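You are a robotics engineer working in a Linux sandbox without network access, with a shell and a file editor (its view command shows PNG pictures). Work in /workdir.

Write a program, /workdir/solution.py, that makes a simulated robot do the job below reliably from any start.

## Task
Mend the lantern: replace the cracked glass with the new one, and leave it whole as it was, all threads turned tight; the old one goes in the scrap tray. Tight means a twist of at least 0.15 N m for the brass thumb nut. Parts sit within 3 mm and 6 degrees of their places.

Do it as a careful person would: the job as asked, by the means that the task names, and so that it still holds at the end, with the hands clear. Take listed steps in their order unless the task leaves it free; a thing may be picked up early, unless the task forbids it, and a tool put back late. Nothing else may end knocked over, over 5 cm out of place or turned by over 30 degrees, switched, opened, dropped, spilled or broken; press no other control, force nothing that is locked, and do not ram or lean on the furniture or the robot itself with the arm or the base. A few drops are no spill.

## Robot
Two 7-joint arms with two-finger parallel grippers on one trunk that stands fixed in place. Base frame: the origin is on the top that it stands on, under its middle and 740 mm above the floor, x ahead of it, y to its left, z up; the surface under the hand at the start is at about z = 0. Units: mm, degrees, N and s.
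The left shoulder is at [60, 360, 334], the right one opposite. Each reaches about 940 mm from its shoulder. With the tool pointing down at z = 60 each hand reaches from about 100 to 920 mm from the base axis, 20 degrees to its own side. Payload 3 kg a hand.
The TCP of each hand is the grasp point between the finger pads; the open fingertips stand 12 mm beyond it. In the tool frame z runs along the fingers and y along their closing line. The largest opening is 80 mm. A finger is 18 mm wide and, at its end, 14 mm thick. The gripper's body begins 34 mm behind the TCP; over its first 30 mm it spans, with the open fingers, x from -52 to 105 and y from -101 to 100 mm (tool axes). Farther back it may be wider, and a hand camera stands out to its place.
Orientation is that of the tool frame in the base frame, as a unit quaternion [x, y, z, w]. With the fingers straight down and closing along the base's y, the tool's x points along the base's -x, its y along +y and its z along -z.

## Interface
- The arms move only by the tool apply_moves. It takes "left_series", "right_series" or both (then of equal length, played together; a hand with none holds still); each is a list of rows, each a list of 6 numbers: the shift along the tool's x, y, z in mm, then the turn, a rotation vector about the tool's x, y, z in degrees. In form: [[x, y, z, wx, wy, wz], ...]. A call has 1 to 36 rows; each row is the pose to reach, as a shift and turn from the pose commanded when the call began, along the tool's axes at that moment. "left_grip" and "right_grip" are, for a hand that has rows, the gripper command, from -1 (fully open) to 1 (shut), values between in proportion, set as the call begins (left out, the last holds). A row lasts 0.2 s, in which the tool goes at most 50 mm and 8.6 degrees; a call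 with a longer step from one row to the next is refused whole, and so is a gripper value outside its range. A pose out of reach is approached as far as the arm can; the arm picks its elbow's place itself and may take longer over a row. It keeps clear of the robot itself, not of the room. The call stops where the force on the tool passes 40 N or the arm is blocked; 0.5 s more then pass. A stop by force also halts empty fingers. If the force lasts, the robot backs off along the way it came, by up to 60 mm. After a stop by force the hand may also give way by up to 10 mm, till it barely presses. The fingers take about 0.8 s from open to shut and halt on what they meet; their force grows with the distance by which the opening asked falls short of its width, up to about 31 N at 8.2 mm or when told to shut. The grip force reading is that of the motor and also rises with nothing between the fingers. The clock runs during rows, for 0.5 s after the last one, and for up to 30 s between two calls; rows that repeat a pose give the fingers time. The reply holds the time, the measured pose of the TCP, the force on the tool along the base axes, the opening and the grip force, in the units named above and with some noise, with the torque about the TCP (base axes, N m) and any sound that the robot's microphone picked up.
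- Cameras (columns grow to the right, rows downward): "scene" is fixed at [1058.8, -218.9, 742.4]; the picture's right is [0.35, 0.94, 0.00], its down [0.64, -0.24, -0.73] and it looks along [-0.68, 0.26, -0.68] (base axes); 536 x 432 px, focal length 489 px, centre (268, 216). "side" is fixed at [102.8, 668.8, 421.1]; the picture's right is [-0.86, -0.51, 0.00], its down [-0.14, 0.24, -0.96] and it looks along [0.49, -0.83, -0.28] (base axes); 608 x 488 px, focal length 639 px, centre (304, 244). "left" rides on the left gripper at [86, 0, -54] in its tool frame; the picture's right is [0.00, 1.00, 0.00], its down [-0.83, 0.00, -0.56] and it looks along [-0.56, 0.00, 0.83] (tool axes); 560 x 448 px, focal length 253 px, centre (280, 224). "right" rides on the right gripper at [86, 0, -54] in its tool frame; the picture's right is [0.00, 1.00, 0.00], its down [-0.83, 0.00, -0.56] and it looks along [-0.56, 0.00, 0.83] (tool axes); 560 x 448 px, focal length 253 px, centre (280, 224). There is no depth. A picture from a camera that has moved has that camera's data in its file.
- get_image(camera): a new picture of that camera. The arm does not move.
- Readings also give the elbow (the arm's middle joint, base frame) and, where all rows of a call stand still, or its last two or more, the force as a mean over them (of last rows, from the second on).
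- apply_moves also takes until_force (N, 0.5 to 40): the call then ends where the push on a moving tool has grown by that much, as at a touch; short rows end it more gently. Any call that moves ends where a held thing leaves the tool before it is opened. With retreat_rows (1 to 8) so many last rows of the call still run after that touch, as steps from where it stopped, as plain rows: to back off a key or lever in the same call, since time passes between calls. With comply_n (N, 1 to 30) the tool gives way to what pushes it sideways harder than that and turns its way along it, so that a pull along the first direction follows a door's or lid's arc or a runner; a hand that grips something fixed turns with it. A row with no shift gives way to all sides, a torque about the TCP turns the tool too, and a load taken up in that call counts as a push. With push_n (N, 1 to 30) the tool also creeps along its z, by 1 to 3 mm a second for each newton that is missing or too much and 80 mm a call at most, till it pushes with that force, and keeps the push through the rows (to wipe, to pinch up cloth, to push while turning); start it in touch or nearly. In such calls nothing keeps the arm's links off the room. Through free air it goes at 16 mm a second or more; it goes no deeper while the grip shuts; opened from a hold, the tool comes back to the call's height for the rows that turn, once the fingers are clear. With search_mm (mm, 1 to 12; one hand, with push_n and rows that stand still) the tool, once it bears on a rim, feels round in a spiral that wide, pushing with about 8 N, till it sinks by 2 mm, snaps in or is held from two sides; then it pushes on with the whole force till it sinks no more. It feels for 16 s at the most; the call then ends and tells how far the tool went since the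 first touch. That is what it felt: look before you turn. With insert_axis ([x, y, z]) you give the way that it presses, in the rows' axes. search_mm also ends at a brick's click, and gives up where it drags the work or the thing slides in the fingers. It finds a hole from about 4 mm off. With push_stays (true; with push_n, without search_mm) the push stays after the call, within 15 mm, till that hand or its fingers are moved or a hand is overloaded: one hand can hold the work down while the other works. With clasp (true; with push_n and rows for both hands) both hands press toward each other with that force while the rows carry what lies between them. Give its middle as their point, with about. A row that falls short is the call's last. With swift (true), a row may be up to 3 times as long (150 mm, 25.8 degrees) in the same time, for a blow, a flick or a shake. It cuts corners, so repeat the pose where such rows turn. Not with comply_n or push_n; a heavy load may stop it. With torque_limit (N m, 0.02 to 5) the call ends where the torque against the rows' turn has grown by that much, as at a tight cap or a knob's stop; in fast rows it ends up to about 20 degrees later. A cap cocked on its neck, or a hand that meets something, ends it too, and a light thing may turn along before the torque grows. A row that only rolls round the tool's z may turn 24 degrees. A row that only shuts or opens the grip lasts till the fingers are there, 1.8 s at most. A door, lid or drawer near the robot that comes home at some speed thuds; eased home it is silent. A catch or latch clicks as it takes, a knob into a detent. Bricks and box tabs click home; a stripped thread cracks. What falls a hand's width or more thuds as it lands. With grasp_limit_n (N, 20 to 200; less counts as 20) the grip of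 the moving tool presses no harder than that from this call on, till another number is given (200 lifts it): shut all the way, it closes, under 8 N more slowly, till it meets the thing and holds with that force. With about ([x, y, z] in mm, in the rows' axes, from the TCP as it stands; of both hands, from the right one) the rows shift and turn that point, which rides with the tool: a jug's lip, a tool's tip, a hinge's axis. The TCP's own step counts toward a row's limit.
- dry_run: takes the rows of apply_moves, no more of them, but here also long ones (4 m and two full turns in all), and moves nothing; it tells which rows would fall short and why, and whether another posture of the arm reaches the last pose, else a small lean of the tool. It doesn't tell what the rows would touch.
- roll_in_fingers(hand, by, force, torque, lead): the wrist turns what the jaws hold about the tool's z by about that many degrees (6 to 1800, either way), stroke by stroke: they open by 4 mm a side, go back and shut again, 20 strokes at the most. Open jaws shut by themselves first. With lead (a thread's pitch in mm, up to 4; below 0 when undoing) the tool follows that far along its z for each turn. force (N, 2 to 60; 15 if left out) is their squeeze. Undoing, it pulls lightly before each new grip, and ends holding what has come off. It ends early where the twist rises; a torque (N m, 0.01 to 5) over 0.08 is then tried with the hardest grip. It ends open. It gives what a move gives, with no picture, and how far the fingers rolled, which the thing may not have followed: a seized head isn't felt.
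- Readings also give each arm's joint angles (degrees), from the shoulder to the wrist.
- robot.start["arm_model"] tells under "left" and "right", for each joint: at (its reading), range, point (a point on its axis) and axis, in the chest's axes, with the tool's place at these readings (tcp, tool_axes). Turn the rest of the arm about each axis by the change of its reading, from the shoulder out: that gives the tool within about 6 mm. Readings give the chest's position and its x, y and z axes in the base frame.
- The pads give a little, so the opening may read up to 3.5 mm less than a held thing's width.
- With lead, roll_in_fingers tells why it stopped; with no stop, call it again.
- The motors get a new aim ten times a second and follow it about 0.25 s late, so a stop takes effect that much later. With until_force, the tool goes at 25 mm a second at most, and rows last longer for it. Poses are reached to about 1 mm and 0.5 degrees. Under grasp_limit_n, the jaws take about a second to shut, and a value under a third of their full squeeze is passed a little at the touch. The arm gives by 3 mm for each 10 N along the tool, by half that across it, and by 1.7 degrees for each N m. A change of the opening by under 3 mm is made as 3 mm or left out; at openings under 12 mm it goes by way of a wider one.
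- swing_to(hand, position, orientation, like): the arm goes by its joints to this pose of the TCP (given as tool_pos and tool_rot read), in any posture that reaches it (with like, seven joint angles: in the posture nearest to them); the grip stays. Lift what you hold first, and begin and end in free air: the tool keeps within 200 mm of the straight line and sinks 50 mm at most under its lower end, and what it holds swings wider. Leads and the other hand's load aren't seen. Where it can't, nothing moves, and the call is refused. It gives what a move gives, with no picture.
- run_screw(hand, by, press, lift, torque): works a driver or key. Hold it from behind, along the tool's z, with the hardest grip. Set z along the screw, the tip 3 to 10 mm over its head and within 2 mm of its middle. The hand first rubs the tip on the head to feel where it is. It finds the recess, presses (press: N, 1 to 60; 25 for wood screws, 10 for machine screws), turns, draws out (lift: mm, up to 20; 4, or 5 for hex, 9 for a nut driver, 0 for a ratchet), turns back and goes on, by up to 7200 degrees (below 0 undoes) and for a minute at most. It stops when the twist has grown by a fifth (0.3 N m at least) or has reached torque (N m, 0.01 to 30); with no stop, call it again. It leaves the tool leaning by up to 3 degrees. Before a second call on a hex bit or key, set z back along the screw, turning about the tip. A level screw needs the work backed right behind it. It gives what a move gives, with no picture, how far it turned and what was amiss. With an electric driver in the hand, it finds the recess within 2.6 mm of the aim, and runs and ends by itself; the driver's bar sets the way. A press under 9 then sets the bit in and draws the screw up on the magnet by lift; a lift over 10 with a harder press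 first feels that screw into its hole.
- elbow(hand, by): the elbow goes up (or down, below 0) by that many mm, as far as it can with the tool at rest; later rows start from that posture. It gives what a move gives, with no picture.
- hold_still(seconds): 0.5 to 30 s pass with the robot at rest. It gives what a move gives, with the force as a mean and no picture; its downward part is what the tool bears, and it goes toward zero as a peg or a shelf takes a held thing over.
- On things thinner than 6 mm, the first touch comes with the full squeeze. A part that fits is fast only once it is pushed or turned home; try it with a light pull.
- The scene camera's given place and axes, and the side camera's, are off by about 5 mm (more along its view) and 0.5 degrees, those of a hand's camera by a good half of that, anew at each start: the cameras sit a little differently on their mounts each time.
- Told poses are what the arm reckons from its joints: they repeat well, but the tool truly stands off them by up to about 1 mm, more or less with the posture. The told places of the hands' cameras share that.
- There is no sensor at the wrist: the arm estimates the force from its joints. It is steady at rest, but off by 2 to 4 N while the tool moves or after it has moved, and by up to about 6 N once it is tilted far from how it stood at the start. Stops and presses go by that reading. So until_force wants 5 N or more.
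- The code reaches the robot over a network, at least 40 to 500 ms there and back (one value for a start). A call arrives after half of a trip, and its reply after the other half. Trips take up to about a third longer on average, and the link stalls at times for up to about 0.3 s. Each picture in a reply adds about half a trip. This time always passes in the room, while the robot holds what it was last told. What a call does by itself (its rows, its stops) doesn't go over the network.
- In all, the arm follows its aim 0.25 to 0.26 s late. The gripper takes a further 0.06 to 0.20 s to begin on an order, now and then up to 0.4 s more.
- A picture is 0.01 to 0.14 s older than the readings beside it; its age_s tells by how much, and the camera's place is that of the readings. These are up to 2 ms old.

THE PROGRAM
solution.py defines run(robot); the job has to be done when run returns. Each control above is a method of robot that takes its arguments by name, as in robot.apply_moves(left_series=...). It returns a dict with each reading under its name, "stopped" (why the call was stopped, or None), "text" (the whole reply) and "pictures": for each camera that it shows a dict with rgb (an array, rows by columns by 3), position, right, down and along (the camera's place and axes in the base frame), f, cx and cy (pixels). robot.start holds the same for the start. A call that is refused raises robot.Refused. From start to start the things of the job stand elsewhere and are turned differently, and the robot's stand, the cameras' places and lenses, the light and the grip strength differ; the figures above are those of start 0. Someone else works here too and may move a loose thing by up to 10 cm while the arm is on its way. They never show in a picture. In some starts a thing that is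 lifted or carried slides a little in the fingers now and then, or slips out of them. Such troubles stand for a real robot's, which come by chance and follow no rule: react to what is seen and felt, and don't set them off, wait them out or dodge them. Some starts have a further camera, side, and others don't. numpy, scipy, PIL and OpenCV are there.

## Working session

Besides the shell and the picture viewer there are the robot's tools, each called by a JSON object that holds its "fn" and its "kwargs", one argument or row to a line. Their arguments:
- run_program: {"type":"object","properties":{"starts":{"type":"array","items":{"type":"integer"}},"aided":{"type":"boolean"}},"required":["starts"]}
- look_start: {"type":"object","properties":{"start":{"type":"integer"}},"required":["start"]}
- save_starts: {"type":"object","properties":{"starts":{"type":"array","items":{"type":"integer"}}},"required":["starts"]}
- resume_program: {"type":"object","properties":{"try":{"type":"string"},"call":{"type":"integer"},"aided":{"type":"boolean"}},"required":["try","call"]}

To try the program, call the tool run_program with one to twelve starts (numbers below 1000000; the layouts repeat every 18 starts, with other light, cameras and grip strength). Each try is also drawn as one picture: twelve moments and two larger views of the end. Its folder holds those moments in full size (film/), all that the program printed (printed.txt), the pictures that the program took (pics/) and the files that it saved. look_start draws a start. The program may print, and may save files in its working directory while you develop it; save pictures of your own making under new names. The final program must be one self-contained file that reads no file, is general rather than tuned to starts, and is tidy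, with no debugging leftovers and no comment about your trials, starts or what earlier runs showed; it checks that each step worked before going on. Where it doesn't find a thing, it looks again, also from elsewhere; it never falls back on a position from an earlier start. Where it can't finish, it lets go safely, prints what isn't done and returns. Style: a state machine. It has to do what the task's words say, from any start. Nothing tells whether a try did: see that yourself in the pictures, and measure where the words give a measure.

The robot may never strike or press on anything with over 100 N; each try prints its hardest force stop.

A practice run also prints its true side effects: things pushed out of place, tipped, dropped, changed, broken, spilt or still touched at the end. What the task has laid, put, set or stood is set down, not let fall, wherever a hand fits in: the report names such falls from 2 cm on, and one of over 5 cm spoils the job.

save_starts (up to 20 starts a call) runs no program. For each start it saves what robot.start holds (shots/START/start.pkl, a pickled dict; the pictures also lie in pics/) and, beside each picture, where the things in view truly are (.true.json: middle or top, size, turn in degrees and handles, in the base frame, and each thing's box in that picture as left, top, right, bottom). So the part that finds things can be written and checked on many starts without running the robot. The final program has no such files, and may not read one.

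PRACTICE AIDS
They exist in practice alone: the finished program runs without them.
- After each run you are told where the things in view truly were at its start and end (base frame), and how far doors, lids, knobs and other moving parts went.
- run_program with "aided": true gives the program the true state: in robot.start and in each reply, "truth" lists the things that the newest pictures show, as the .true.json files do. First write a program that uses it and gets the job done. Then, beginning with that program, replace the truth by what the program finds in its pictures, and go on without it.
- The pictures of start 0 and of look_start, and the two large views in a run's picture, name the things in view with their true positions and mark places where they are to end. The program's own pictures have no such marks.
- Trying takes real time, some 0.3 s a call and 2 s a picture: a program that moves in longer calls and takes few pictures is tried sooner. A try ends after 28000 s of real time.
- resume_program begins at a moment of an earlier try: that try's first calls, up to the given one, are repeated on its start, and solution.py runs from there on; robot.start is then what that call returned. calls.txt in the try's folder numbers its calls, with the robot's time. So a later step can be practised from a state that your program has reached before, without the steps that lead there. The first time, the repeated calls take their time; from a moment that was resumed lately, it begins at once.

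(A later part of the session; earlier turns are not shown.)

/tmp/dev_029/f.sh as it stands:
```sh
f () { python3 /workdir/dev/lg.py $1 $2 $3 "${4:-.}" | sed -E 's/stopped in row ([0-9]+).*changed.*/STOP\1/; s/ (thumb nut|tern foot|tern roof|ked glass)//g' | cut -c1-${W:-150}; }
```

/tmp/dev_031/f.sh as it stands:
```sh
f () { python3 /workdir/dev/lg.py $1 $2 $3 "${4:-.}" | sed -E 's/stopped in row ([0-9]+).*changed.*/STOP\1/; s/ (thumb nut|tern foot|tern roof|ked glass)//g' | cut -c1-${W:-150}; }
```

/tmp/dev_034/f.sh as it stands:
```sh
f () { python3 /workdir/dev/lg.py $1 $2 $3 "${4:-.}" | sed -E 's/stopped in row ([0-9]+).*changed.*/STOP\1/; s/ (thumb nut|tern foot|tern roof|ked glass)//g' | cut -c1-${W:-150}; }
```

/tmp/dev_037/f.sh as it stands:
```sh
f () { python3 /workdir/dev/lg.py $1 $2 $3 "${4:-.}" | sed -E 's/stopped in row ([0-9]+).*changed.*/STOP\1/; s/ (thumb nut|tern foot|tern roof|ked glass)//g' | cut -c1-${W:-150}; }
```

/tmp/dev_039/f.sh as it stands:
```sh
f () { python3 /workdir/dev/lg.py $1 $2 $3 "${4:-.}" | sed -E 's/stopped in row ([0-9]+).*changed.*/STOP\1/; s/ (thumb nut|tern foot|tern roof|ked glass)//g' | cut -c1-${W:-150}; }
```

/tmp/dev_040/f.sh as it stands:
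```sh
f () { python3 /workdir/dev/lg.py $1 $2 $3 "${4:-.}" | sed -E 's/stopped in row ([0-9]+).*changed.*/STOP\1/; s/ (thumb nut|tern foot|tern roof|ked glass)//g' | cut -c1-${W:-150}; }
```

{"fn": "run_program", "kwargs": {
  "starts": [439,403,421,277,443,3025,426,429,418,408,410,411],
  "aided": true
}}

```text
start 439: the program ran to its end; ended at 1900 s after 1515 calls; force stops 0; side effects: none; picture: runs/041_start439/film.png
truly, at the start (base frame, mm): glass middle [23.0, 198.0, 55.0], turned -44.0 degrees; lantern roof middle [247.0, 318.0, 161.0], turned -135.0 degrees; brass thumb nut middle [286.0, 357.0, 137.0], turned -135.0 degrees; brass thumb nut middle [209.0, 279.0, 137.0], turned -135.0 degrees; cracked glass middle [247.0, 318.0, 73.0], turned -135.0 degrees; lantern scrap top [337.0, 510.0, 4.0], turned -150.0 degrees; leaflet middle [470.0, 137.0, 133.0], turned -149.0 degrees; scrap tray middle [337.0, 510.0, 18.0], turned -150.0 degrees
truly, at the end (base frame, mm): glass middle [252.0, 312.0, 73.0], turned 140.0 degrees; lantern roof middle [253.0, 312.0, 161.0], turned -121.0 degrees; brass thumb nut middle [281.0, 359.0, 137.0], turned 123.0 degrees; brass thumb nut middle [225.0, 264.0, 137.0], turned -158.0 degrees; cracked glass middle [338.0, 508.0, 59.0], turned 72.0 degrees; lantern scrap top [337.0, 510.0, 4.0], turned -150.0 degrees; leaflet middle [470.0, 137.0, 133.0], turned -149.0 degrees
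UNSCREW: the nut left the fingers
A nut is tight: it bore 0.27 N m.
SET_NUT: the nut left the fingers
A nut is tight: it bore 0.49 N m.
The lantern is mended, and the cracked glass is in the tray.

start 403: the program ran to its end; ended at 1489 s after 1318 calls; force stops 0; side effects: none; picture: runs/041_start403/film.png
truly, at the start (base frame, mm): glass middle [23.0, 198.0, 55.0], turned -44.0 degrees; lantern roof middle [247.0, 318.0, 161.0], turned -135.0 degrees; brass thumb nut middle [286.0, 357.0, 137.0], turned -135.0 degrees; brass thumb nut middle [209.0, 279.0, 137.0], turned -135.0 degrees; cracked glass middle [247.0, 318.0, 73.0], turned -135.0 degrees; lantern scrap top [337.0, 510.0, 4.0], turned -150.0 degrees; leaflet middle [470.0, 137.0, 133.0], turned -149.0 degrees; scrap tray middle [337.0, 510.0, 18.0], turned -150.0 degrees; lantern foot middle [247.0, 318.0, 71.0], turned -135.0 degrees
truly, at the end (base frame, mm): glass middle [248.0, 312.0, 73.0], turned 137.0 degrees; lantern roof middle [249.0, 312.0, 161.0], turned -124.0 degrees; brass thumb nut middle [280.0, 357.0, 137.0], turned -178.0 degrees; brass thumb nut middle [218.0, 266.0, 137.0], turned -151.0 degrees; cracked glass middle [339.0, 507.0, 59.0], turned 72.0 degrees; lantern scrap top [337.0, 510.0, 4.0], turned -150.0 degrees; leaflet middle [470.0, 137.0, 133.0], turned -149.0 degrees
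SET_NUT: the nut left the fingers
A nut is tight: it bore 0.47 N m.
A nut is tight: it bore 0.57 N m.
The lantern is mended, and the cracked glass is in the tray.

start 421: the program ran to its end; ended at 1917 s after 3274 calls; force stops 0; side effects: none; picture: runs/041_start421/film.png
truly, at the start (base frame, mm): glass middle [23.0, 198.0, 55.0], turned -44.0 degrees; lantern roof middle [247.0, 318.0, 161.0], turned -135.0 degrees; brass thumb nut middle [286.0, 357.0, 137.0], turned -135.0 degrees; brass thumb nut middle [209.0, 279.0, 137.0], turned -135.0 degrees; cracked glass middle [247.0, 318.0, 73.0], turned -135.0 degrees; lantern scrap top [337.0, 510.0, 4.0], turned -150.0 degrees; leaflet middle [470.0, 137.0, 133.0], turned -149.0 degrees; scrap tray middle [337.0, 510.0, 18.0], turned -150.0 degrees; lantern foot middle [247.0, 318.0, 71.0], turned -135.0 degrees
truly, at the end (base frame, mm): glass middle [226.0, 330.0, 73.0], turned 84.0 degrees; lantern roof middle [227.0, 331.0, 161.0], turned -141.0 degrees; brass thumb nut middle [190.0, -43.0, 6.0], turned 69.0 degrees; brass thumb nut middle [184.0, 295.0, 139.0], turned 110.0 degrees; cracked glass middle [337.0, 511.0, 59.0], turned -76.0 degrees; lantern scrap top [337.0, 510.0, 4.0], turned -150.0 degrees; scrap tray middle [337.0, 510.0, 18.0], turned -150.0 degrees
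TIGHTEN: the fingers missed the nut
TIGHTEN: the right arm finds no way
TIGHTEN: the right arm finds no way
TIGHTEN: the right arm finds no way
TIGHTEN: the right arm finds no way
TIGHTEN: the right arm finds no way
TIGHTEN: the right arm finds no way
TIGHTEN: the right arm finds no way
Not done: the nut is not tight; the nut is not tight.

start 277: the program ran to its end; ended at 1831 s after 1628 calls; force stops 0; side effects: none; picture: runs/041_start277/film.png
truly, at the start (base frame, mm): glass middle [23.0, 198.0, 55.0], turned -44.0 degrees; lantern roof middle [247.0, 318.0, 161.0], turned -135.0 degrees; brass thumb nut middle [286.0, 357.0, 137.0], turned -135.0 degrees; brass thumb nut middle [209.0, 279.0, 137.0], turned -135.0 degrees; cracked glass middle [247.0, 318.0, 73.0], turned -135.0 degrees; lantern scrap top [337.0, 510.0, 4.0], turned -150.0 degrees; leaflet middle [470.0, 137.0, 133.0], turned -149.0 degrees; scrap tray middle [337.0, 510.0, 18.0], turned -150.0 degrees; lantern foot middle [247.0, 318.0, 71.0], turned -135.0 degrees
truly, at the end (base frame, mm): glass middle [247.0, 311.0, 73.0], turned 102.0 degrees; lantern roof middle [248.0, 311.0, 161.0], turned -159.0 degrees; brass thumb nut middle [299.0, 331.0, 137.0], turned 43.0 degrees; brass thumb nut middle [196.0, 291.0, 137.0], turned -141.0 degrees; cracked glass middle [338.0, 507.0, 59.0], turned 179.0 degrees; lantern scrap top [337.0, 510.0, 4.0], turned -150.0 degrees; leaflet middle [470.0, 137.0, 133.0], turned -149.0 degrees; lantern foot middle [247.0, 311.0, 71.0], turned -159.0 degrees
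UNSCREW: the nut left the fingers
MAKE_ROOM: the hand met something on its way to the roof
A nut is tight: it bore 0.37 N m.
SET_NUT: the nut left the fingers
PUT_BACK: the right arm did not get there: out of reach
PUT_BACK: the hand met something on its way to the roof
PUT_BACK: the right arm finds no way
A nut is tight: it bore 0.41 N m.
The lantern is mended, and the cracked glass is in the tray.

start 443: the program ran to its end; ended at 1867 s after 1140 calls; force stops 0; side effects: none; picture: runs/041_start443/film.png
truly, at the start (base frame, mm): glass middle [106.0, 143.0, 55.0], turned 78.0 degrees; lantern roof middle [389.0, 35.0, 161.0], turned 135.0 degrees; brass thumb nut middle [428.0, -4.0, 137.0], turned 135.0 degrees; brass thumb nut middle [350.0, 74.0, 137.0], turned 135.0 degrees; cracked glass middle [389.0, 35.0, 73.0], turned 135.0 degrees; lantern scrap top [526.0, -98.0, 4.0], turned 106.0 degrees; scrap tray middle [526.0, -98.0, 18.0], turned 106.0 degrees; leaflet middle [261.0, -190.0, 133.0], turned 131.0 degrees
truly, at the end (base frame, mm): glass middle [377.0, 21.0, 73.0], turned -171.0 degrees; lantern roof middle [376.0, 20.0, 161.0], turned 149.0 degrees; brass thumb nut middle [424.0, -8.0, 137.0], turned -159.0 degrees; brass thumb nut middle [330.0, 49.0, 137.0], turned -126.0 degrees; cracked glass middle [527.0, -98.0, 59.0], turned 31.0 degrees; lantern scrap top [526.0, -98.0, 4.0], turned 106.0 degrees; leaflet middle [261.0, -190.0, 133.0], turned 131.0 degrees; scrap tray middle [526.0, -98.0, 18.0], turned 106.0 degrees; lantern foot middle [377.0, 20.0, 71.0], turned 149.0 degrees
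UNSCREW: the nut left the fingers
PICK_UP: the right arm finds no way
PICK_UP: the right arm finds no way
SET_NUT: the nut left the fingers
MAKE_ROOM: the roof has moved
PUT_BACK: the lantern is not where it was
A nut is tight: it bore 0.51 N m.
A nut is tight: it bore 0.30 N m.
The lantern is mended, and the cracked glass is in the tray.

start 3025: the program ran to its end; ended at 1817 s after 1103 calls; force stops 0; side effects: none; picture: runs/041_start3025/film.png
truly, at the start (base frame, mm): glass middle [400.0, 156.0, 55.0], turned -89.0 degrees; lantern roof middle [460.0, -35.0, 161.0], turned 135.0 degrees; brass thumb nut middle [499.0, -74.0, 137.0], turned 135.0 degrees; brass thumb nut middle [421.0, 4.0, 137.0], turned 135.0 degrees; cracked glass middle [460.0, -35.0, 73.0], turned 135.0 degrees; lantern scrap top [539.0, -205.0, 4.0], turned 38.0 degrees; lantern foot middle [460.0, -35.0, 71.0], turned 135.0 degrees; leaflet middle [218.0, -174.0, 133.0], turned 136.0 degrees; scrap tray middle [539.0, -205.0, 18.0], turned 38.0 degrees
truly, at the end (base frame, mm): glass middle [465.0, -37.0, 73.0], turned 30.0 degrees; lantern roof middle [465.0, -38.0, 161.0], turned 141.0 degrees; brass thumb nut middle [508.0, -73.0, 137.0], turned 169.0 degrees; brass thumb nut middle [423.0, -3.0, 137.0], turned 63.0 degrees; cracked glass middle [540.0, -203.0, 59.0], turned 20.0 degrees; lantern scrap top [539.0, -205.0, 4.0], turned 38.0 degrees; scrap tray middle [539.0, -205.0, 18.0], turned 38.0 degrees
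UNSCREW: the nut left the fingers
A nut is tight: it bore 0.42 N m.
SET_NUT: the nut left the fingers
SET_NUT: the nut left the fingers
A nut is tight: it bore 0.52 N m.
The lantern is mended, and the cracked glass is in the tray.

start 426: the program ran to its end; ended at 1639 s after 1174 calls; force stops 0; side effects: none; picture: runs/041_start426/film.png
truly, at the start (base frame, mm): glass middle [396.0, 155.0, 55.0], turned -115.0 degrees; lantern roof middle [389.0, -35.0, 161.0], turned 135.0 degrees; brass thumb nut middle [428.0, -74.0, 137.0], turned 135.0 degrees; brass thumb nut middle [350.0, 4.0, 137.0], turned 135.0 degrees; cracked glass middle [389.0, -35.0, 73.0], turned 135.0 degrees; lantern scrap top [603.0, -77.0, 4.0], turned 125.0 degrees; scrap tray middle [603.0, -77.0, 18.0], turned 125.0 degrees
truly, at the end (base frame, mm): glass middle [383.0, -47.0, 73.0], turned 2.0 degrees; lantern roof middle [382.0, -48.0, 161.0], turned 152.0 degrees; brass thumb nut middle [432.0, -74.0, 137.0], turned 28.0 degrees; brass thumb nut middle [335.0, -21.0, 137.0], turned -17.0 degrees; cracked glass middle [606.0, -74.0, 59.0], turned 30.0 degrees; lantern scrap top [603.0, -77.0, 4.0], turned 125.0 degrees; leaflet middle [210.0, -202.0, 133.0], turned 147.0 degrees
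UNSCREW: the nut left the fingers
PICK_UP: the right arm finds no way
PICK_UP: the right arm finds no way
SET_NUT: the nut left the fingers
A nut is tight: it bore 0.33 N m.
A nut is tight: it bore 0.45 N m.
The lantern is mended, and the cracked glass is in the tray.

start 429: the program ran to its end; ended at 1373 s after 1009 calls; force stops 0; side effects: none; picture: runs/041_start429/film.png
truly, at the start (base frame, mm): glass middle [445.0, 69.0, 55.0], turned -163.0 degrees; lantern roof middle [460.0, -106.0, 161.0], turned 135.0 degrees; brass thumb nut middle [498.0, -145.0, 137.0], turned 135.0 degrees; brass thumb nut middle [421.0, -67.0, 137.0], turned 135.0 degrees; cracked glass middle [460.0, -106.0, 73.0], turned 135.0 degrees; lantern scrap top [628.0, -291.0, 4.0], turned 147.0 degrees; leaflet middle [369.0, -372.0, 133.0], turned 126.0 degrees; lantern foot middle [460.0, -106.0, 71.0], turned 135.0 degrees; scrap tray middle [628.0, -291.0, 18.0], turned 147.0 degrees
truly, at the end (base frame, mm): glass middle [453.0, -100.0, 73.0], turned -39.0 degrees; lantern roof middle [454.0, -100.0, 161.0], turned 150.0 degrees; brass thumb nut middle [500.0, -128.0, 137.0], turned -105.0 degrees; brass thumb nut middle [405.0, -73.0, 137.0], turned -9.0 degrees; cracked glass middle [629.0, -288.0, 59.0], turned 21.0 degrees; lantern scrap top [628.0, -291.0, 4.0], turned 147.0 degrees; leaflet middle [369.0, -372.0, 133.0], turned 126.0 degrees
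UNSCREW: the nut left the fingers
A nut is tight: it bore 0.42 N m.
SET_NUT: the nut left the fingers
A nut is tight: it bore 0.37 N m.
The lantern is mended, and the cracked glass is in the tray.

start 418: the program ran to its end; ended at 1339 s after 980 calls; force stops 0; side effects: none; picture: runs/041_start418/film.png
truly, at the start (base frame, mm): glass middle [306.0, 69.0, 55.0], turned 52.0 degrees; lantern roof middle [495.0, -71.0, 161.0], turned 135.0 degrees; brass thumb nut middle [534.0, -110.0, 137.0], turned 135.0 degrees; brass thumb nut middle [456.0, -32.0, 137.0], turned 135.0 degrees; cracked glass middle [495.0, -71.0, 73.0], turned 135.0 degrees; lantern scrap top [680.0, -188.0, 4.0], turned 132.0 degrees; leaflet middle [330.0, -237.0, 133.0], turned 128.0 degrees; lantern foot middle [495.0, -71.0, 71.0], turned 135.0 degrees; scrap tray middle [680.0, -188.0, 18.0], turned 132.0 degrees
truly, at the end (base frame, mm): glass middle [491.0, -68.0, 73.0], turned 138.0 degrees; lantern roof middle [491.0, -68.0, 161.0], turned 148.0 degrees; brass thumb nut middle [538.0, -98.0, 137.0], turned 90.0 degrees; brass thumb nut middle [445.0, -39.0, 137.0], turned -85.0 degrees; cracked glass middle [679.0, -189.0, 59.0], turned 77.0 degrees; lantern scrap top [680.0, -188.0, 4.0], turned 132.0 degrees; leaflet middle [330.0, -237.0, 133.0], turned 128.0 degrees
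UNSCREW: the nut left the fingers
A nut is tight: it bore 0.41 N m.
SET_NUT: the nut left the fingers
A nut is tight: it bore 0.52 N m.
The lantern is mended, and the cracked glass is in the tray.

start 408: the program ran to its end; ended at 1876 s after 1393 calls; force stops 0; side effects: none; picture: runs/041_start408/film.png
truly, at the start (base frame, mm): glass middle [396.0, 155.0, 55.0], turned -115.0 degrees; lantern roof middle [389.0, -35.0, 161.0], turned 135.0 degrees; brass thumb nut middle [428.0, -74.0, 137.0], turned 135.0 degrees; brass thumb nut middle [350.0, 3.0, 137.0], turned 135.0 degrees; cracked glass middle [389.0, -35.0, 73.0], turned 135.0 degrees; lantern scrap top [603.0, -77.0, 4.0], turned 125.0 degrees; scrap tray middle [603.0, -77.0, 18.0], turned 125.0 degrees
truly, at the end (base frame, mm): glass middle [377.0, -41.0, 73.0], turned -10.0 degrees; lantern roof middle [377.0, -42.0, 161.0], turned 139.0 degrees; brass thumb nut middle [418.0, -77.0, 137.0], turned 83.0 degrees; brass thumb nut middle [335.0, -6.0, 137.0], turned 141.0 degrees; cracked glass middle [608.0, -75.0, 59.0], turned 30.0 degrees; lantern scrap top [603.0, -77.0, 4.0], turned 125.0 degrees; leaflet middle [210.0, -202.0, 133.0], turned 147.0 degrees; lantern foot middle [377.0, -41.0, 71.0], turned 139.0 degrees
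UNSCREW: the nut left the fingers
A nut is tight: it bore 0.29 N m.
PICK_UP: the right arm finds no way
PICK_UP: the right arm finds no way
SET_NUT: the nut left the fingers
PICK_UP: the nut does not stand where it should
SET_NUT: the nut left the fingers
A nut is tight: it bore 0.39 N m.
The lantern is mended, and the cracked glass is in the tray.

start 410: the program ran to its end; ended at 1732 s after 1077 calls; force stops 0; side effects: none; picture: runs/041_start410/film.png
truly, at the start (base frame, mm): glass middle [319.0, 72.0, 55.0], turned 102.0 degrees; lantern roof middle [389.0, -35.0, 161.0], turned 135.0 degrees; brass thumb nut middle [428.0, -74.0, 137.0], turned 135.0 degrees; brass thumb nut middle [350.0, 4.0, 137.0], turned 135.0 degrees; cracked glass middle [389.0, -35.0, 73.0], turned 135.0 degrees; lantern scrap top [635.0, -96.0, 4.0], turned 128.0 degrees; lantern foot middle [389.0, -35.0, 71.0], turned 135.0 degrees; scrap tray middle [635.0, -96.0, 18.0], turned 128.0 degrees; leaflet middle [240.0, -212.0, 133.0], turned 146.0 degrees
truly, at the end (base frame, mm): glass middle [388.0, -31.0, 73.0], turned 180.0 degrees; lantern roof middle [389.0, -32.0, 161.0], turned 127.0 degrees; brass thumb nut middle [421.0, -75.0, 137.0], turned 84.0 degrees; brass thumb nut middle [354.0, 13.0, 137.0], turned 80.0 degrees; cracked glass middle [639.0, -94.0, 59.0], turned 27.0 degrees; lantern scrap top [635.0, -96.0, 4.0], turned 128.0 degrees; leaflet middle [240.0, -212.0, 133.0], turned 146.0 degrees; lantern foot middle [387.0, -31.0, 71.0], turned 127.0 degrees
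UNSCREW: the nut left the fingers
PICK_UP: the roof has moved
PICK_UP: the nut has moved
SET_NUT: the nut left the fingers
A nut is tight: it bore 0.42 N m.
A nut is tight: it bore 0.37 N m.
The lantern is mended, and the cracked glass is in the tray.

start 411: the program ran to its end; ended at 1643 s after 1051 calls; force stops 0; side effects: none; picture: runs/041_start411/film.png
truly, at the start (base frame, mm): glass middle [445.0, 69.0, 55.0], turned -163.0 degrees; lantern roof middle [460.0, -106.0, 161.0], turned 135.0 degrees; brass thumb nut middle [499.0, -145.0, 137.0], turned 135.0 degrees; brass thumb nut middle [421.0, -67.0, 137.0], turned 135.0 degrees; cracked glass middle [460.0, -106.0, 73.0], turned 135.0 degrees; lantern scrap top [628.0, -291.0, 4.0], turned 147.0 degrees; leaflet middle [369.0, -372.0, 133.0], turned 126.0 degrees; lantern foot middle [460.0, -106.0, 71.0], turned 135.0 degrees; scrap tray middle [628.0, -291.0, 18.0], turned 147.0 degrees
truly, at the end (base frame, mm): glass middle [460.0, -113.0, 73.0], turned -91.0 degrees; lantern roof middle [460.0, -111.0, 161.0], turned 122.0 degrees; brass thumb nut middle [489.0, -160.0, 137.0], turned 166.0 degrees; brass thumb nut middle [431.0, -66.0, 137.0], turned -68.0 degrees; cracked glass middle [631.0, -290.0, 59.0], turned 69.0 degrees; lantern scrap top [628.0, -291.0, 4.0], turned 147.0 degrees; leaflet middle [369.0, -372.0, 133.0], turned 126.0 degrees; lantern foot middle [460.0, -113.0, 71.0], turned 122.0 degrees
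UNSCREW: the nut left the fingers
PICK_UP: the right arm finds no way
PICK_UP: the right arm finds no way
PICK_UP: the nut has moved
SET_NUT: the nut left the fingers
A nut is tight: it bore 0.32 N m.
A nut is tight: it bore 0.44 N m.
The lantern is mended, and the cracked glass is in the tray.
```

```bash
cd /workdir; . dev/f.sh; W=150 f 041_start421 100 1400 'STATE|PRINT' | head -24
```

```text
[219] STATE PUT_ASIDE nut dry 68 real 283 cpu 5 
[229] STATE UNSCREW nut dry 69 real 310 cpu 6 
[359] STATE PUT_ASIDE nut dry 70 real 534 cpu 7 
[369] STATE PICK_UP roof dry 71 real 573 cpu 9 
[383] STATE PUT_ASIDE roof dry 72 real 592 cpu 9 
[394] STATE PICK_UP cracked glass dry 73 real 626 cpu 10 
[411] STATE PUT_ASIDE cracked glass dry 76 real 655 cpu 10 
[420] STATE PICK_UP cracked glass dry 77 real 683 cpu 12 
[444] STATE SCRAP cracked glass dry 82 real 718 cpu 12 
[454] STATE PICK_UP new glass dry 83 real 746 cpu 13 
[469] STATE SEAT_GLASS new glass dry 85 real 772 cpu 13 
[641] STATE PICK_UP roof dry 242 real 1013 cpu 20 
[656] STATE SEAT_ROOF roof dry 243 real 1036 cpu 20 
[682] STATE PICK_UP nut dry 257 real 1081 cpu 21 
[694] STATE SET_NUT nut dry 258 real 1101 cpu 21 
[716] STATE TIGHTEN nut dry 262 real 1159 cpu 22 
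[848] PRINT TIGHTEN: the fingers missed the nut 
[851] STATE TIGHTEN nut dry 264 real 1491 cpu 23 
[1084] PRINT TIGHTEN: the right arm finds no way 
[1087] STATE TIGHTEN nut dry 492 real 1708 cpu 28 
```

```bash
cd /workdir; . dev/f.sh; W=185 f 041_start421 682 851 'fit|STOP|stopped|TWIST' | head -60; W=150 f 041_start421 825 851
```

```text
[685] fit NUT [84] [259.1 -79.6 0. ] y78.7 t0.0 d[-0.3 0. 0. ] s0.96 ok [190.0, -43.0, 6.0] y69.0 t0 | [260.0, -79.0, 6.0] y12.0 t0 
[688] fit NUT [85] [259.7 -79.3 0. ] y78.7 t0.0 d[0.5 0.3 0. ] s0.96 ok [190.0, -43.0, 6.0] y69.0 t0 | [260.0, -79.0, 6.0] y12.0 t0 
[694] fit NUT [86] [259.1 -79.2 15.7] y30.9 t0.0 d[-0.1 0.3 -0.1] s0.93 ok [190.0, -43.0, 6.0] y69.0 t0 | [259.0, -79.0, 22.0] y8.0 t0 
[702] fit LANTERN [87] [247. 316.6 0. ] y-134.2 t0.0 d[0.5 0.5 0. ] s0.97 ok [247.0, 316.0, 71.0] y-134.0 t0 
[709] fit NUT [89] [208.6 276.1 161.5] y11.1 t0.4 d[-0. -0. -0.1] s0.98 ok [190.0, -43.0, 6.0] y69.0 t0 | [209.0, 276.0, 168.0] y-12.0 t0 
[709] fit ROD_TIP [88, 89] [208.5 277.2 0. ] y0.0 t0.0 d[-0.2 0. 0. ] s0.96 ok [247.0, 316.0, 71.0] y-134.0 t0 
[713] r 11 {'until_force': 6.0} [208.1 276.9 153. ] y11.3 tilt0.4 e99 F[-1.7, -0.2, -1.5] Tz0.17 w22.5 g42.3 STOP10
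[714] fit NUT [90] [207.9 277. 137.6] y11.3 t0.2 d[-0.2 -0.1 0.3] s1.00 ok [190.0, -43.0, 6.0] y69.0 t0 | [208.0, 277.0, 143.0] y-12.0 t0 
[719] fit LANTERN [91] [247. 316.3 0. ] y-134.4 t0.0 d[ 0.1 -0.3 0. ] s1.00 ok [247.0, 316.0, 71.0] y-134.0 t0 
[723] fit LANTERN [92] [246.9 316.4 0. ] y-134.4 t0.0 d[-0. 0.1 0. ] s0.98 ok [247.0, 316.0, 71.0] y-134.0 t0 
[725] fit NUT [92, 93] [208.2 276.9 137. ] y-134.3 t0.0 d[-0.3 -0.1 0. ] s0.99 ok [190.0, -43.0, 6.0] y69.0 t0 | [208.0, 277.0, 143.0] y-12.0 t0 
[731] r 9 {'torque_limit': 0.25} [208.3 276.8 151.6] y66.9 tilt0.1 e124 F[-0.6, -2.0, -2.0] Tz0.19 w24.0 g41.9 stopped in row 3 (right hand): the torque grew by the amount asked 
[733] TWIST 0.01 
[735] fit LANTERN [94] [246.6 316.7 0. ] y-134.3 t0.0 d[0. 0.4 0. ] s0.88 ok [247.0, 316.0, 71.0] y-134.0 t0 
[737] fit NUT [94, 95] [208. 277.1 137.3] y-134.0 t0.0 d[-0.2 0.1 0.3] s0.99 ok [190.0, -43.0, 6.0] y69.0 t0 | [208.0, 277.0, 143.0] y-39.0 t0 
[753] fit LANTERN [96] [246.4 316.2 0. ] y-134.0 t0.0 d[ 0.2 -0.4 0. ] s0.92 ok [246.0, 316.0, 71.0] y-135.0 t0 
[755] fit NUT [96, 97] [207.1 276.9 136.6] y-134.5 t0.0 d[-1. -0.2 -0.4] s0.98 ok [190.0, -43.0, 6.0] y69.0 t0 | [207.0, 277.0, 143.0] y52.0 t0 
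[771] fit LANTERN [98] [246. 315.7 0. ] y-134.5 t0.0 d[ 0.4 -0.4 0. ] s0.94 ok [246.0, 316.0, 71.0] y-135.0 t0 
[773] fit NUT [98, 99] [206.4 276.9 135.7] y-135.1 t0.0 d[-0.6 0. -0.8] s0.99 ok [190.0, -43.0, 6.0] y69.0 t0 | [207.0, 277.0, 142.0] y142.0 t0 
[789] fit LANTERN [100] [245.6 315.4 0. ] y-135.1 t0.0 d[ 0.2 -0.4 0. ] s0.98 ok [245.0, 315.0, 71.0] y-136.0 t0 
[791] fit NUT [100, 101] [205.7 276.8 135.2] y-135.5 t0.0 d[-0.7 -0.1 -0.5] s0.98 ok [190.0, -43.0, 6.0] y69.0 t0 | [206.0, 277.0, 141.0] y-128.0 t0 
[807] fit LANTERN [102] [245.8 315.5 0. ] y-135.5 t0.0 d[0.8 0.2 0. ] s0.92 ok [245.0, 315.0, 71.0] y-136.0 t0 
[809] fit NUT [102, 103] [205.6 276.8 134.4] y-135.9 t0.0 d[-0.1 0. -0.8] s0.99 ok [190.0, -43.0, 6.0] y69.0 t0 | [206.0, 277.0, 140.0] y-38.0 t0 
[823] fit LANTERN [104] [245.4 315.2 0. ] y-135.9 t0.0 d[0.3 0.2 0. ] s0.93 ok [245.0, 315.0, 71.0] y-136.0 t0 
[825] fit NUT [104, 105] [205.4 276.9 133.9] y-136.0 t0.0 d[-0.2 0.1 -0.5] s0.99 ok [190.0, -43.0, 6.0] y69.0 t0 | [206.0, 277.0, 140.0] y47.0 t0 
[839] fit LANTERN [106] [245.2 315.2 0. ] y-136.0 t0.0 d[0.2 0.1 0. ] s0.84 ok [245.0, 315.0, 71.0] y-136.0 t0 
[841] fit NUT [106, 107] [205.2 276.8 133. ] y-136.1 t0.0 d[-0.2 -0.1 -0.9] s0.97 ok [190.0, -43.0, 6.0] y69.0 t0 | [205.0, 277.0, 139.0] y126.0 t0 
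[825] fit NUT [104, 105] [205.4 276.9 133.9] y-136.0 t0.0 d[-0.2 0.1 -0.5] s0.99 ok [190.0, -43.0, 6.0] y69.0 t0 | [206.0, 277.0, 140.0] y47.0 t0 
[826] r 4 [205.3 276.7 151.4] y64.3 tilt0.1 e139 F[-2.9, -2.2, -0.4] Tz-0.02 w31.5 g0.0 ['right hand out of reach, approached as far as the arm can: r
[827] r 1 G1.0 [205.5 276.9 151.7] y64.3 tilt0.0 e139 F[-2.7, -2.2, 0.4] Tz-0.01 w22.3 g42.0 
[828] r 9 {'torque_limit': 0.25} [205.3 277.1 151.5] y-6.0 tilt0.0 e102 F[-1.6, -0.6, -2.2] Tz-0.04 w22.3 g42.3 
[829] r 4 G0.19 [205.3 276.9 152.2] y64.5 tilt0.3 e138 F[-0.3, -0.6, -2.1] Tz-0.03 w32.2 g0.0 
[830] r 1 G1.0 [205.5 276.8 151.9] y64.1 tilt0.2 e138 F[-0.2, -0.4, -1.6] Tz-0.04 w23.8 g42.7 
[831] r 9 {'torque_limit': 0.25} [205.4 277. 151.7] y-5.8 tilt0.2 e102 F[-0.9, -0.9, -2.6] Tz-0.1 w23.8 g41.5 
[832] r 4 G0.19 [205.4 276.7 152. ] y64.3 tilt0.1 e140 F[-0.2, 0.0, -0.5] Tz0.05 w31.8 g0.1 
[833] r 1 G1.0 [205.5 276.7 151.9] y64.1 tilt0.1 e138 F[-0.6, -0.3, -0.5] Tz0.05 w22.2 g41.7 
[834] r 9 {'torque_limit': 0.25} [205.3 277. 151.7] y-5.8 tilt0.2 e103 F[-2.2, -1.5, 0.5] Tz-0.02 w22.2 g42.3 
[835] r 4 G0.19 [206.3 276.8 151.9] y64.6 tilt0.2 e139 F[-0.4, -1.7, -2.0] Tz-0.08 w32.2 g0.0 
[836] r 1 G1.0 [205.5 277.3 151.6] y64.2 tilt0.3 e138 F[-0.7, -1.6, -1.4] Tz0.01 w23.7 g41.8 
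[837] r 9 {'torque_limit': 0.25} [205.8 277. 151.4] y-6.0 tilt0.2 e104 F[-1.7, 0.0, -3.0] Tz-0.05 w23.7 g42.0 
[838] r 1 G0.19 [205.8 277. 151.4] y-6.0 tilt0.2 e104 F[-1.6, -0.2, -3.2] Tz-0.07 w31.6 g0.0 
[839] fit LANTERN [106] [245.2 315.2 0. ] y-136.0 t0.0 d[0.2 0.1 0. ] s0.84 ok [245.0, 315.0, 71.0] y-136.0 t0 
[840] r 4 [205.5 276.9 151.5] y64.3 tilt0.3 e138 F[-2.2, -1.7, -4.1] Tz0.02 w31.6 g0.1 
[841] fit NUT [106, 107] [205.2 276.8 133. ] y-136.1 t0.0 d[-0.2 -0.1 -0.9] s0.97 ok [190.0, -43.0, 6.0] y69.0 t0 | [205.0, 277.0, 139.0] y126.0 t0 
[842] r 4 [205.9 276.9 151.3] y80.6 tilt0.4 e147 F[-1.6, -0.6, -2.7] Tz-0.08 w31.6 g0.0 
[843] r 2 [204.7 276.3 151.4] y80.6 tilt0.3 e146 F[-1.5, -0.7, -2.2] Tz-0.08 w31.6 g0.0 
[844] r 2 [204.9 276.8 151.5] y81.1 tilt0.2 e146 F[-0.6, -0.7, -3.8] Tz-0.14 w31.6 g0.1 
[845] r 1 G1.0 [205.2 276.8 151.6] y81.1 tilt0.2 e146 F[0.2, -0.8, -3.5] Tz-0.14 w23.8 g41.6 
[846] r 9 {'torque_limit': 0.25} [205.1 276.8 151.6] y70.3 tilt0.1 e140 F[-0.5, -0.5, -2.0] Tz-0.22 w23.8 g41.9 ['right hand out of reach, approached 
[847] r 4 G0.19 [210.4 277. 156.1] y-220.0 tilt0.9 e172 F[8.9, -5.4, 10.5] Tz-0.7 w31.6 g0.0 
[848] r 1 G1.0 [208.4 275.1 150.9] y-220.0 tilt0.6 e173 F[1.6, -6.1, -2.5] Tz-0.28 w0.0 g32.4 
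[848] PRINT TIGHTEN: the fingers missed the nut 
[849] r 1 G0.75 [209. 274.7 150.8] y-220.2 tilt0.9 e173 F[-1.2, -1.2, -2.3] Tz0.01 w10.0 g0.1 
[851] r 13 {'until_force': 15.0} [205. 277.2 214. ] y-219.7 tilt0.1 e163 F[-1.7, -1.5, -3.2] Tz-0.11 w10.0 g0.1 
[851] STATE TIGHTEN nut dry 264 real 1491 cpu 23 
```

```bash
cd /workdir; . dev/f.sh; for r in 277 410 411 443; do echo "== $r"; for n in $(grep -E "PRINT (PICK_UP: the (roof|nut) has moved|MAKE_ROOM|PUT_BACK: the (hand|lantern|right arm did))" runs/041_start$r/dev.txt | sed -E 's/^\[([0-9]+) .*/\1/'); do W=165 f 041_start$r $((n-5)) $n | grep -v "dry \|best_fit" | tail -6; echo; done; done
```

```text
== 277
[260] r 2 [249.6 317.2 240.8] y-225.2 tilt0.3 e28 F[1.2, -0.9, 1.8] Tz0.04 w38.7 g0.1 
[261] r 2 [249. 318. 240.9] y-225.6 tilt0.3 e27 F[0.4, -1.7, 1.8] Tz0.05 w38.7 g0.0 
[262] r 2 [249.9 317.2 241.1] y-225.4 tilt0.3 e23 F[-0.3, 0.7, 2.4] Tz0.01 w38.7 g0.1 
[263] r 16 {'until_force': 7.0} [249.6 317. 204.1] y-225.4 tilt0.3 e26 F[-0.4, -1.5, -0.6] Tz-0.1 w38.7 g0.0 stopped in row 10 (left hand): the arm was blocked (arm 
[264] r 5 [249.2 317.7 241. ] y-225.4 tilt0.4 e24 F[-0.1, -0.4, 0.6] Tz-0.09 w38.7 g0.1 
[264] PRINT MAKE_ROOM: the hand met something on its way to the roof 

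[1222] r 2 [192.5 251.4 241. ] y-224.2 tilt0.2 e-56 F[1.2, -0.6, 2.0] Tz0.1 w38.4 g0.1 
[1223] r 2 [192. 250.7 241.1] y-224.2 tilt0.2 e-56 F[0.1, -0.2, 2.5] Tz0.09 w38.4 g0.1 
[1224] r 16 {'until_force': 7.0} [192.5 250.5 227. ] y-224.2 tilt0.1 e-26 F[1.0, -0.4, 1.2] Tz0.11 w38.4 g0.0 ['right hand out of reach, approached as far as the arm
[1225] fit LANTERN [163] [192.7 250.8 0. ] y-134.5 t0.0 d[ 0.3 -0. 0. ] s1.00 ok [192.0, 251.0, 71.0] y-134.0 t0 
[1226] r 6 [192.4 250.4 227. ] y-224.2 tilt0.2 e-27 F[1.0, -0.4, 1.2] Tz0.11 w38.4 g0.0 ['right hand out of reach, approached as far as the arm can: row 1 (row 1: th
[1226] PRINT PUT_BACK: the right arm did not get there: out of reach 

[1239] r 2 [192.7 251.1 241.5] y-224.7 tilt0.1 e-68 F[-0.1, -0.2, -0.2] Tz0.09 w38.4 g0.1 
[1240] r 2 [193.5 250.1 240.5] y-224.7 tilt0.4 e-68 F[0.8, -1.5, 1.1] Tz0.03 w38.4 g0.0 
[1241] r 2 [192.6 251.4 241. ] y-224.2 tilt0.1 e-69 F[0.6, -0.3, 0.4] Tz0.11 w38.4 g0.0 
[1242] r 16 {'until_force': 7.0} [192.8 251.1 194.3] y-224.2 tilt0.1 e-46 F[0.9, 0.1, 1.2] Tz0.04 w38.4 g0.0 stopped in row 12 (left hand): the arm was blocked (arm 
[1243] r 6 [192.7 250.8 240.8] y-224.7 tilt0.0 e-58 F[-1.7, -0.7, 0.3] Tz-0.09 w38.4 g0.0 
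[1243] PRINT PUT_BACK: the hand met something on its way to the roof 

== 410
[393] r 2 [387.2 -31.3 240.2] y46.7 tilt0.1 e-17 F[0.7, -0.7, -0.8] Tz0.01 w38.5 g0.0 
[394] r 2 [387.1 -31.3 241.4] y46.7 tilt0.1 e-18 F[0.6, -0.2, -1.3] Tz-0.03 w38.5 g0.0 
[395] r 16 {'until_force': 7.0} [387.9 -31.1 166.4] y46.2 tilt0.1 e6 F[-0.1, -0.8, 1.3] Tz0.1 w38.5 g0.0 
[396] fit LANTERN [69] [387.9 -32.4 0. ] y-222.5 t0.0 d[ 0.2 -0.8 0. ] s0.33 BAD [387.0, -33.0, 71.0] y138.0 t0 
[396] fit LANTERN [69] [385.7 -35.8 0. ] y-225.3 t0.0 d[0.6 3.3 0. ] s0.62 ok [387.0, -33.0, 71.0] y138.0 t0 
[396] PRINT PICK_UP: the roof has moved 

[502] r 2 [423.2 196.8 90. ] y80.8 tilt0.1 e60 F[-1.7, -0.5, 0.2] Tz0.1 w43.6 g0.1 
[503] r 16 {'until_force': 7.0} [423.9 197.6 14.8] y80.8 tilt0.1 e61 F[-0.7, -0.3, 2.9] Tz0.09 w43.6 g0.1 
[504] fit NUT [94] [421.1 199.9 0. ] y68.9 t0.0 d[-2.2 2.9 0. ] s0.05 BAD [173.0, 104.0, 6.0] y94.0 t0 | [335.0, 219.0, 6.0] y-118.0 t0 
[504] guesses nut [94] ['[337.7 219.5 6. ] t0 s0.85', '[325.9 208.9 6. ] t0 s0.43', '[310.3 228.1 6. ] t0 s0.18'] [173.0, 104.0, 6.0] y94.0 t0 | [335.0, 219.0, 6.0] 
[504] fit NUT [94] [335.7 220.7 0. ] y0.0 t0.0 d[-2. 1.2 0. ] s1.00 ok [173.0, 104.0, 6.0] y94.0 t0 | [335.0, 219.0, 6.0] y-118.0 t0 
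[504] PRINT PICK_UP: the nut has moved 

== 411
[457] r 16 {'until_force': 7.0} [ 565.6 -213.9 15.1] y-32.0 tilt0.3 e-55 F[0.1, -0.9, 1.5] Tz-0.05 w43.7 g0.1 
[458] fit NUT [84] [ 563.3 -213.9 0. ] y0.0 t0.0 d[-2.8 -0.2 0. ] s0.19 BAD [595.0, 12.0, 6.0] y104.0 t0 | [619.0, -133.0, 6.0] y164.0 t0 
[458] guesses nut [84] ['[ 609.4 -132.2 6. ] t0 s0.65', '[ 624.1 -131.4 6. ] t0 s0.64'] [595.0, 12.0, 6.0] y104.0 t0 | [619.0, -133.0, 6.0] y164.0 t0 
[458] fit NUT [84] [ 608.2 -131.6 0. ] y0.0 t0.0 d[-1.2 0.7 0. ] s0.12 BAD [595.0, 12.0, 6.0] y104.0 t0 | [619.0, -133.0, 6.0] y164.0 t0 
[458] fit NUT [84] [ 620.5 -132.6 0. ] y0.0 t0.0 d[-3.7 -1.1 0. ] s0.97 ok [595.0, 12.0, 6.0] y104.0 t0 | [619.0, -133.0, 6.0] y164.0 t0 
[458] PRINT PICK_UP: the nut has moved 

== 443
[568] r 2 [382.9 35.6 240.9] y42.6 tilt0.2 e1 F[-1.2, 1.4, 0.7] Tz-0.14 w38.5 g0.0 
[569] r 2 [382.6 36.6 241.6] y43.2 tilt0.3 e1 F[-1.4, 0.2, -0.5] Tz-0.23 w38.5 g0.0 
[570] r 2 [382.9 36.7 241. ] y42.7 tilt0.2 e0 F[-1.6, -0.5, 0.5] Tz-0.28 w38.5 g0.1 
[571] r 16 {'until_force': 7.0} [382.8 36.7 165.7] y42.7 tilt0.2 e8 F[-2.6, 1.3, 1.7] Tz0.0 w38.5 g0.0 
[572] fit LANTERN [106] [384.2 34.5 0. ] y-223.0 t0.0 d[ 1.6 -1.8 0. ] s0.56 ok [384.0, 35.0, 71.0] y137.0 t0 
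[572] PRINT MAKE_ROOM: the roof has moved 

[623] r 6 [398.3 261.8 71.6] y-36.3 tilt20.3 e-11 F[-0.9, 1.1, -0.9] Tz-0.18 w43.4 g0.1 
[624] fit NUT [117] [414.7 249.8 0. ] y-36.3 t0.0 d[ 0.5 -0.5 0. ] s1.00 ok [450.0, 213.0, 6.0] y170.0 t0 | [414.0, 251.0, 6.0] y33.0 t0 
[626] r 25 G0.03 [368.6 -15.1 242.2] y47.9 tilt0.3 e-2 F[-2.4, 2.6, 0.9] Tz-0.07 w38.5 g0.0 
[627] fit LANTERN [118] [361. -12.7 0. ] y-221.0 t0.0 d[-5.3 2. 0. ] s0.23 BAD [366.0, -15.0, 71.0] y137.0 t0 
[627] fit LANTERN [118] [361.5 -12.6 0. ] y-232.3 t0.0 d[5.2 4.6 0. ] s0.27 BAD [366.0, -15.0, 71.0] y137.0 t0 
[627] PRINT PUT_BACK: the lantern is not where it was 
```

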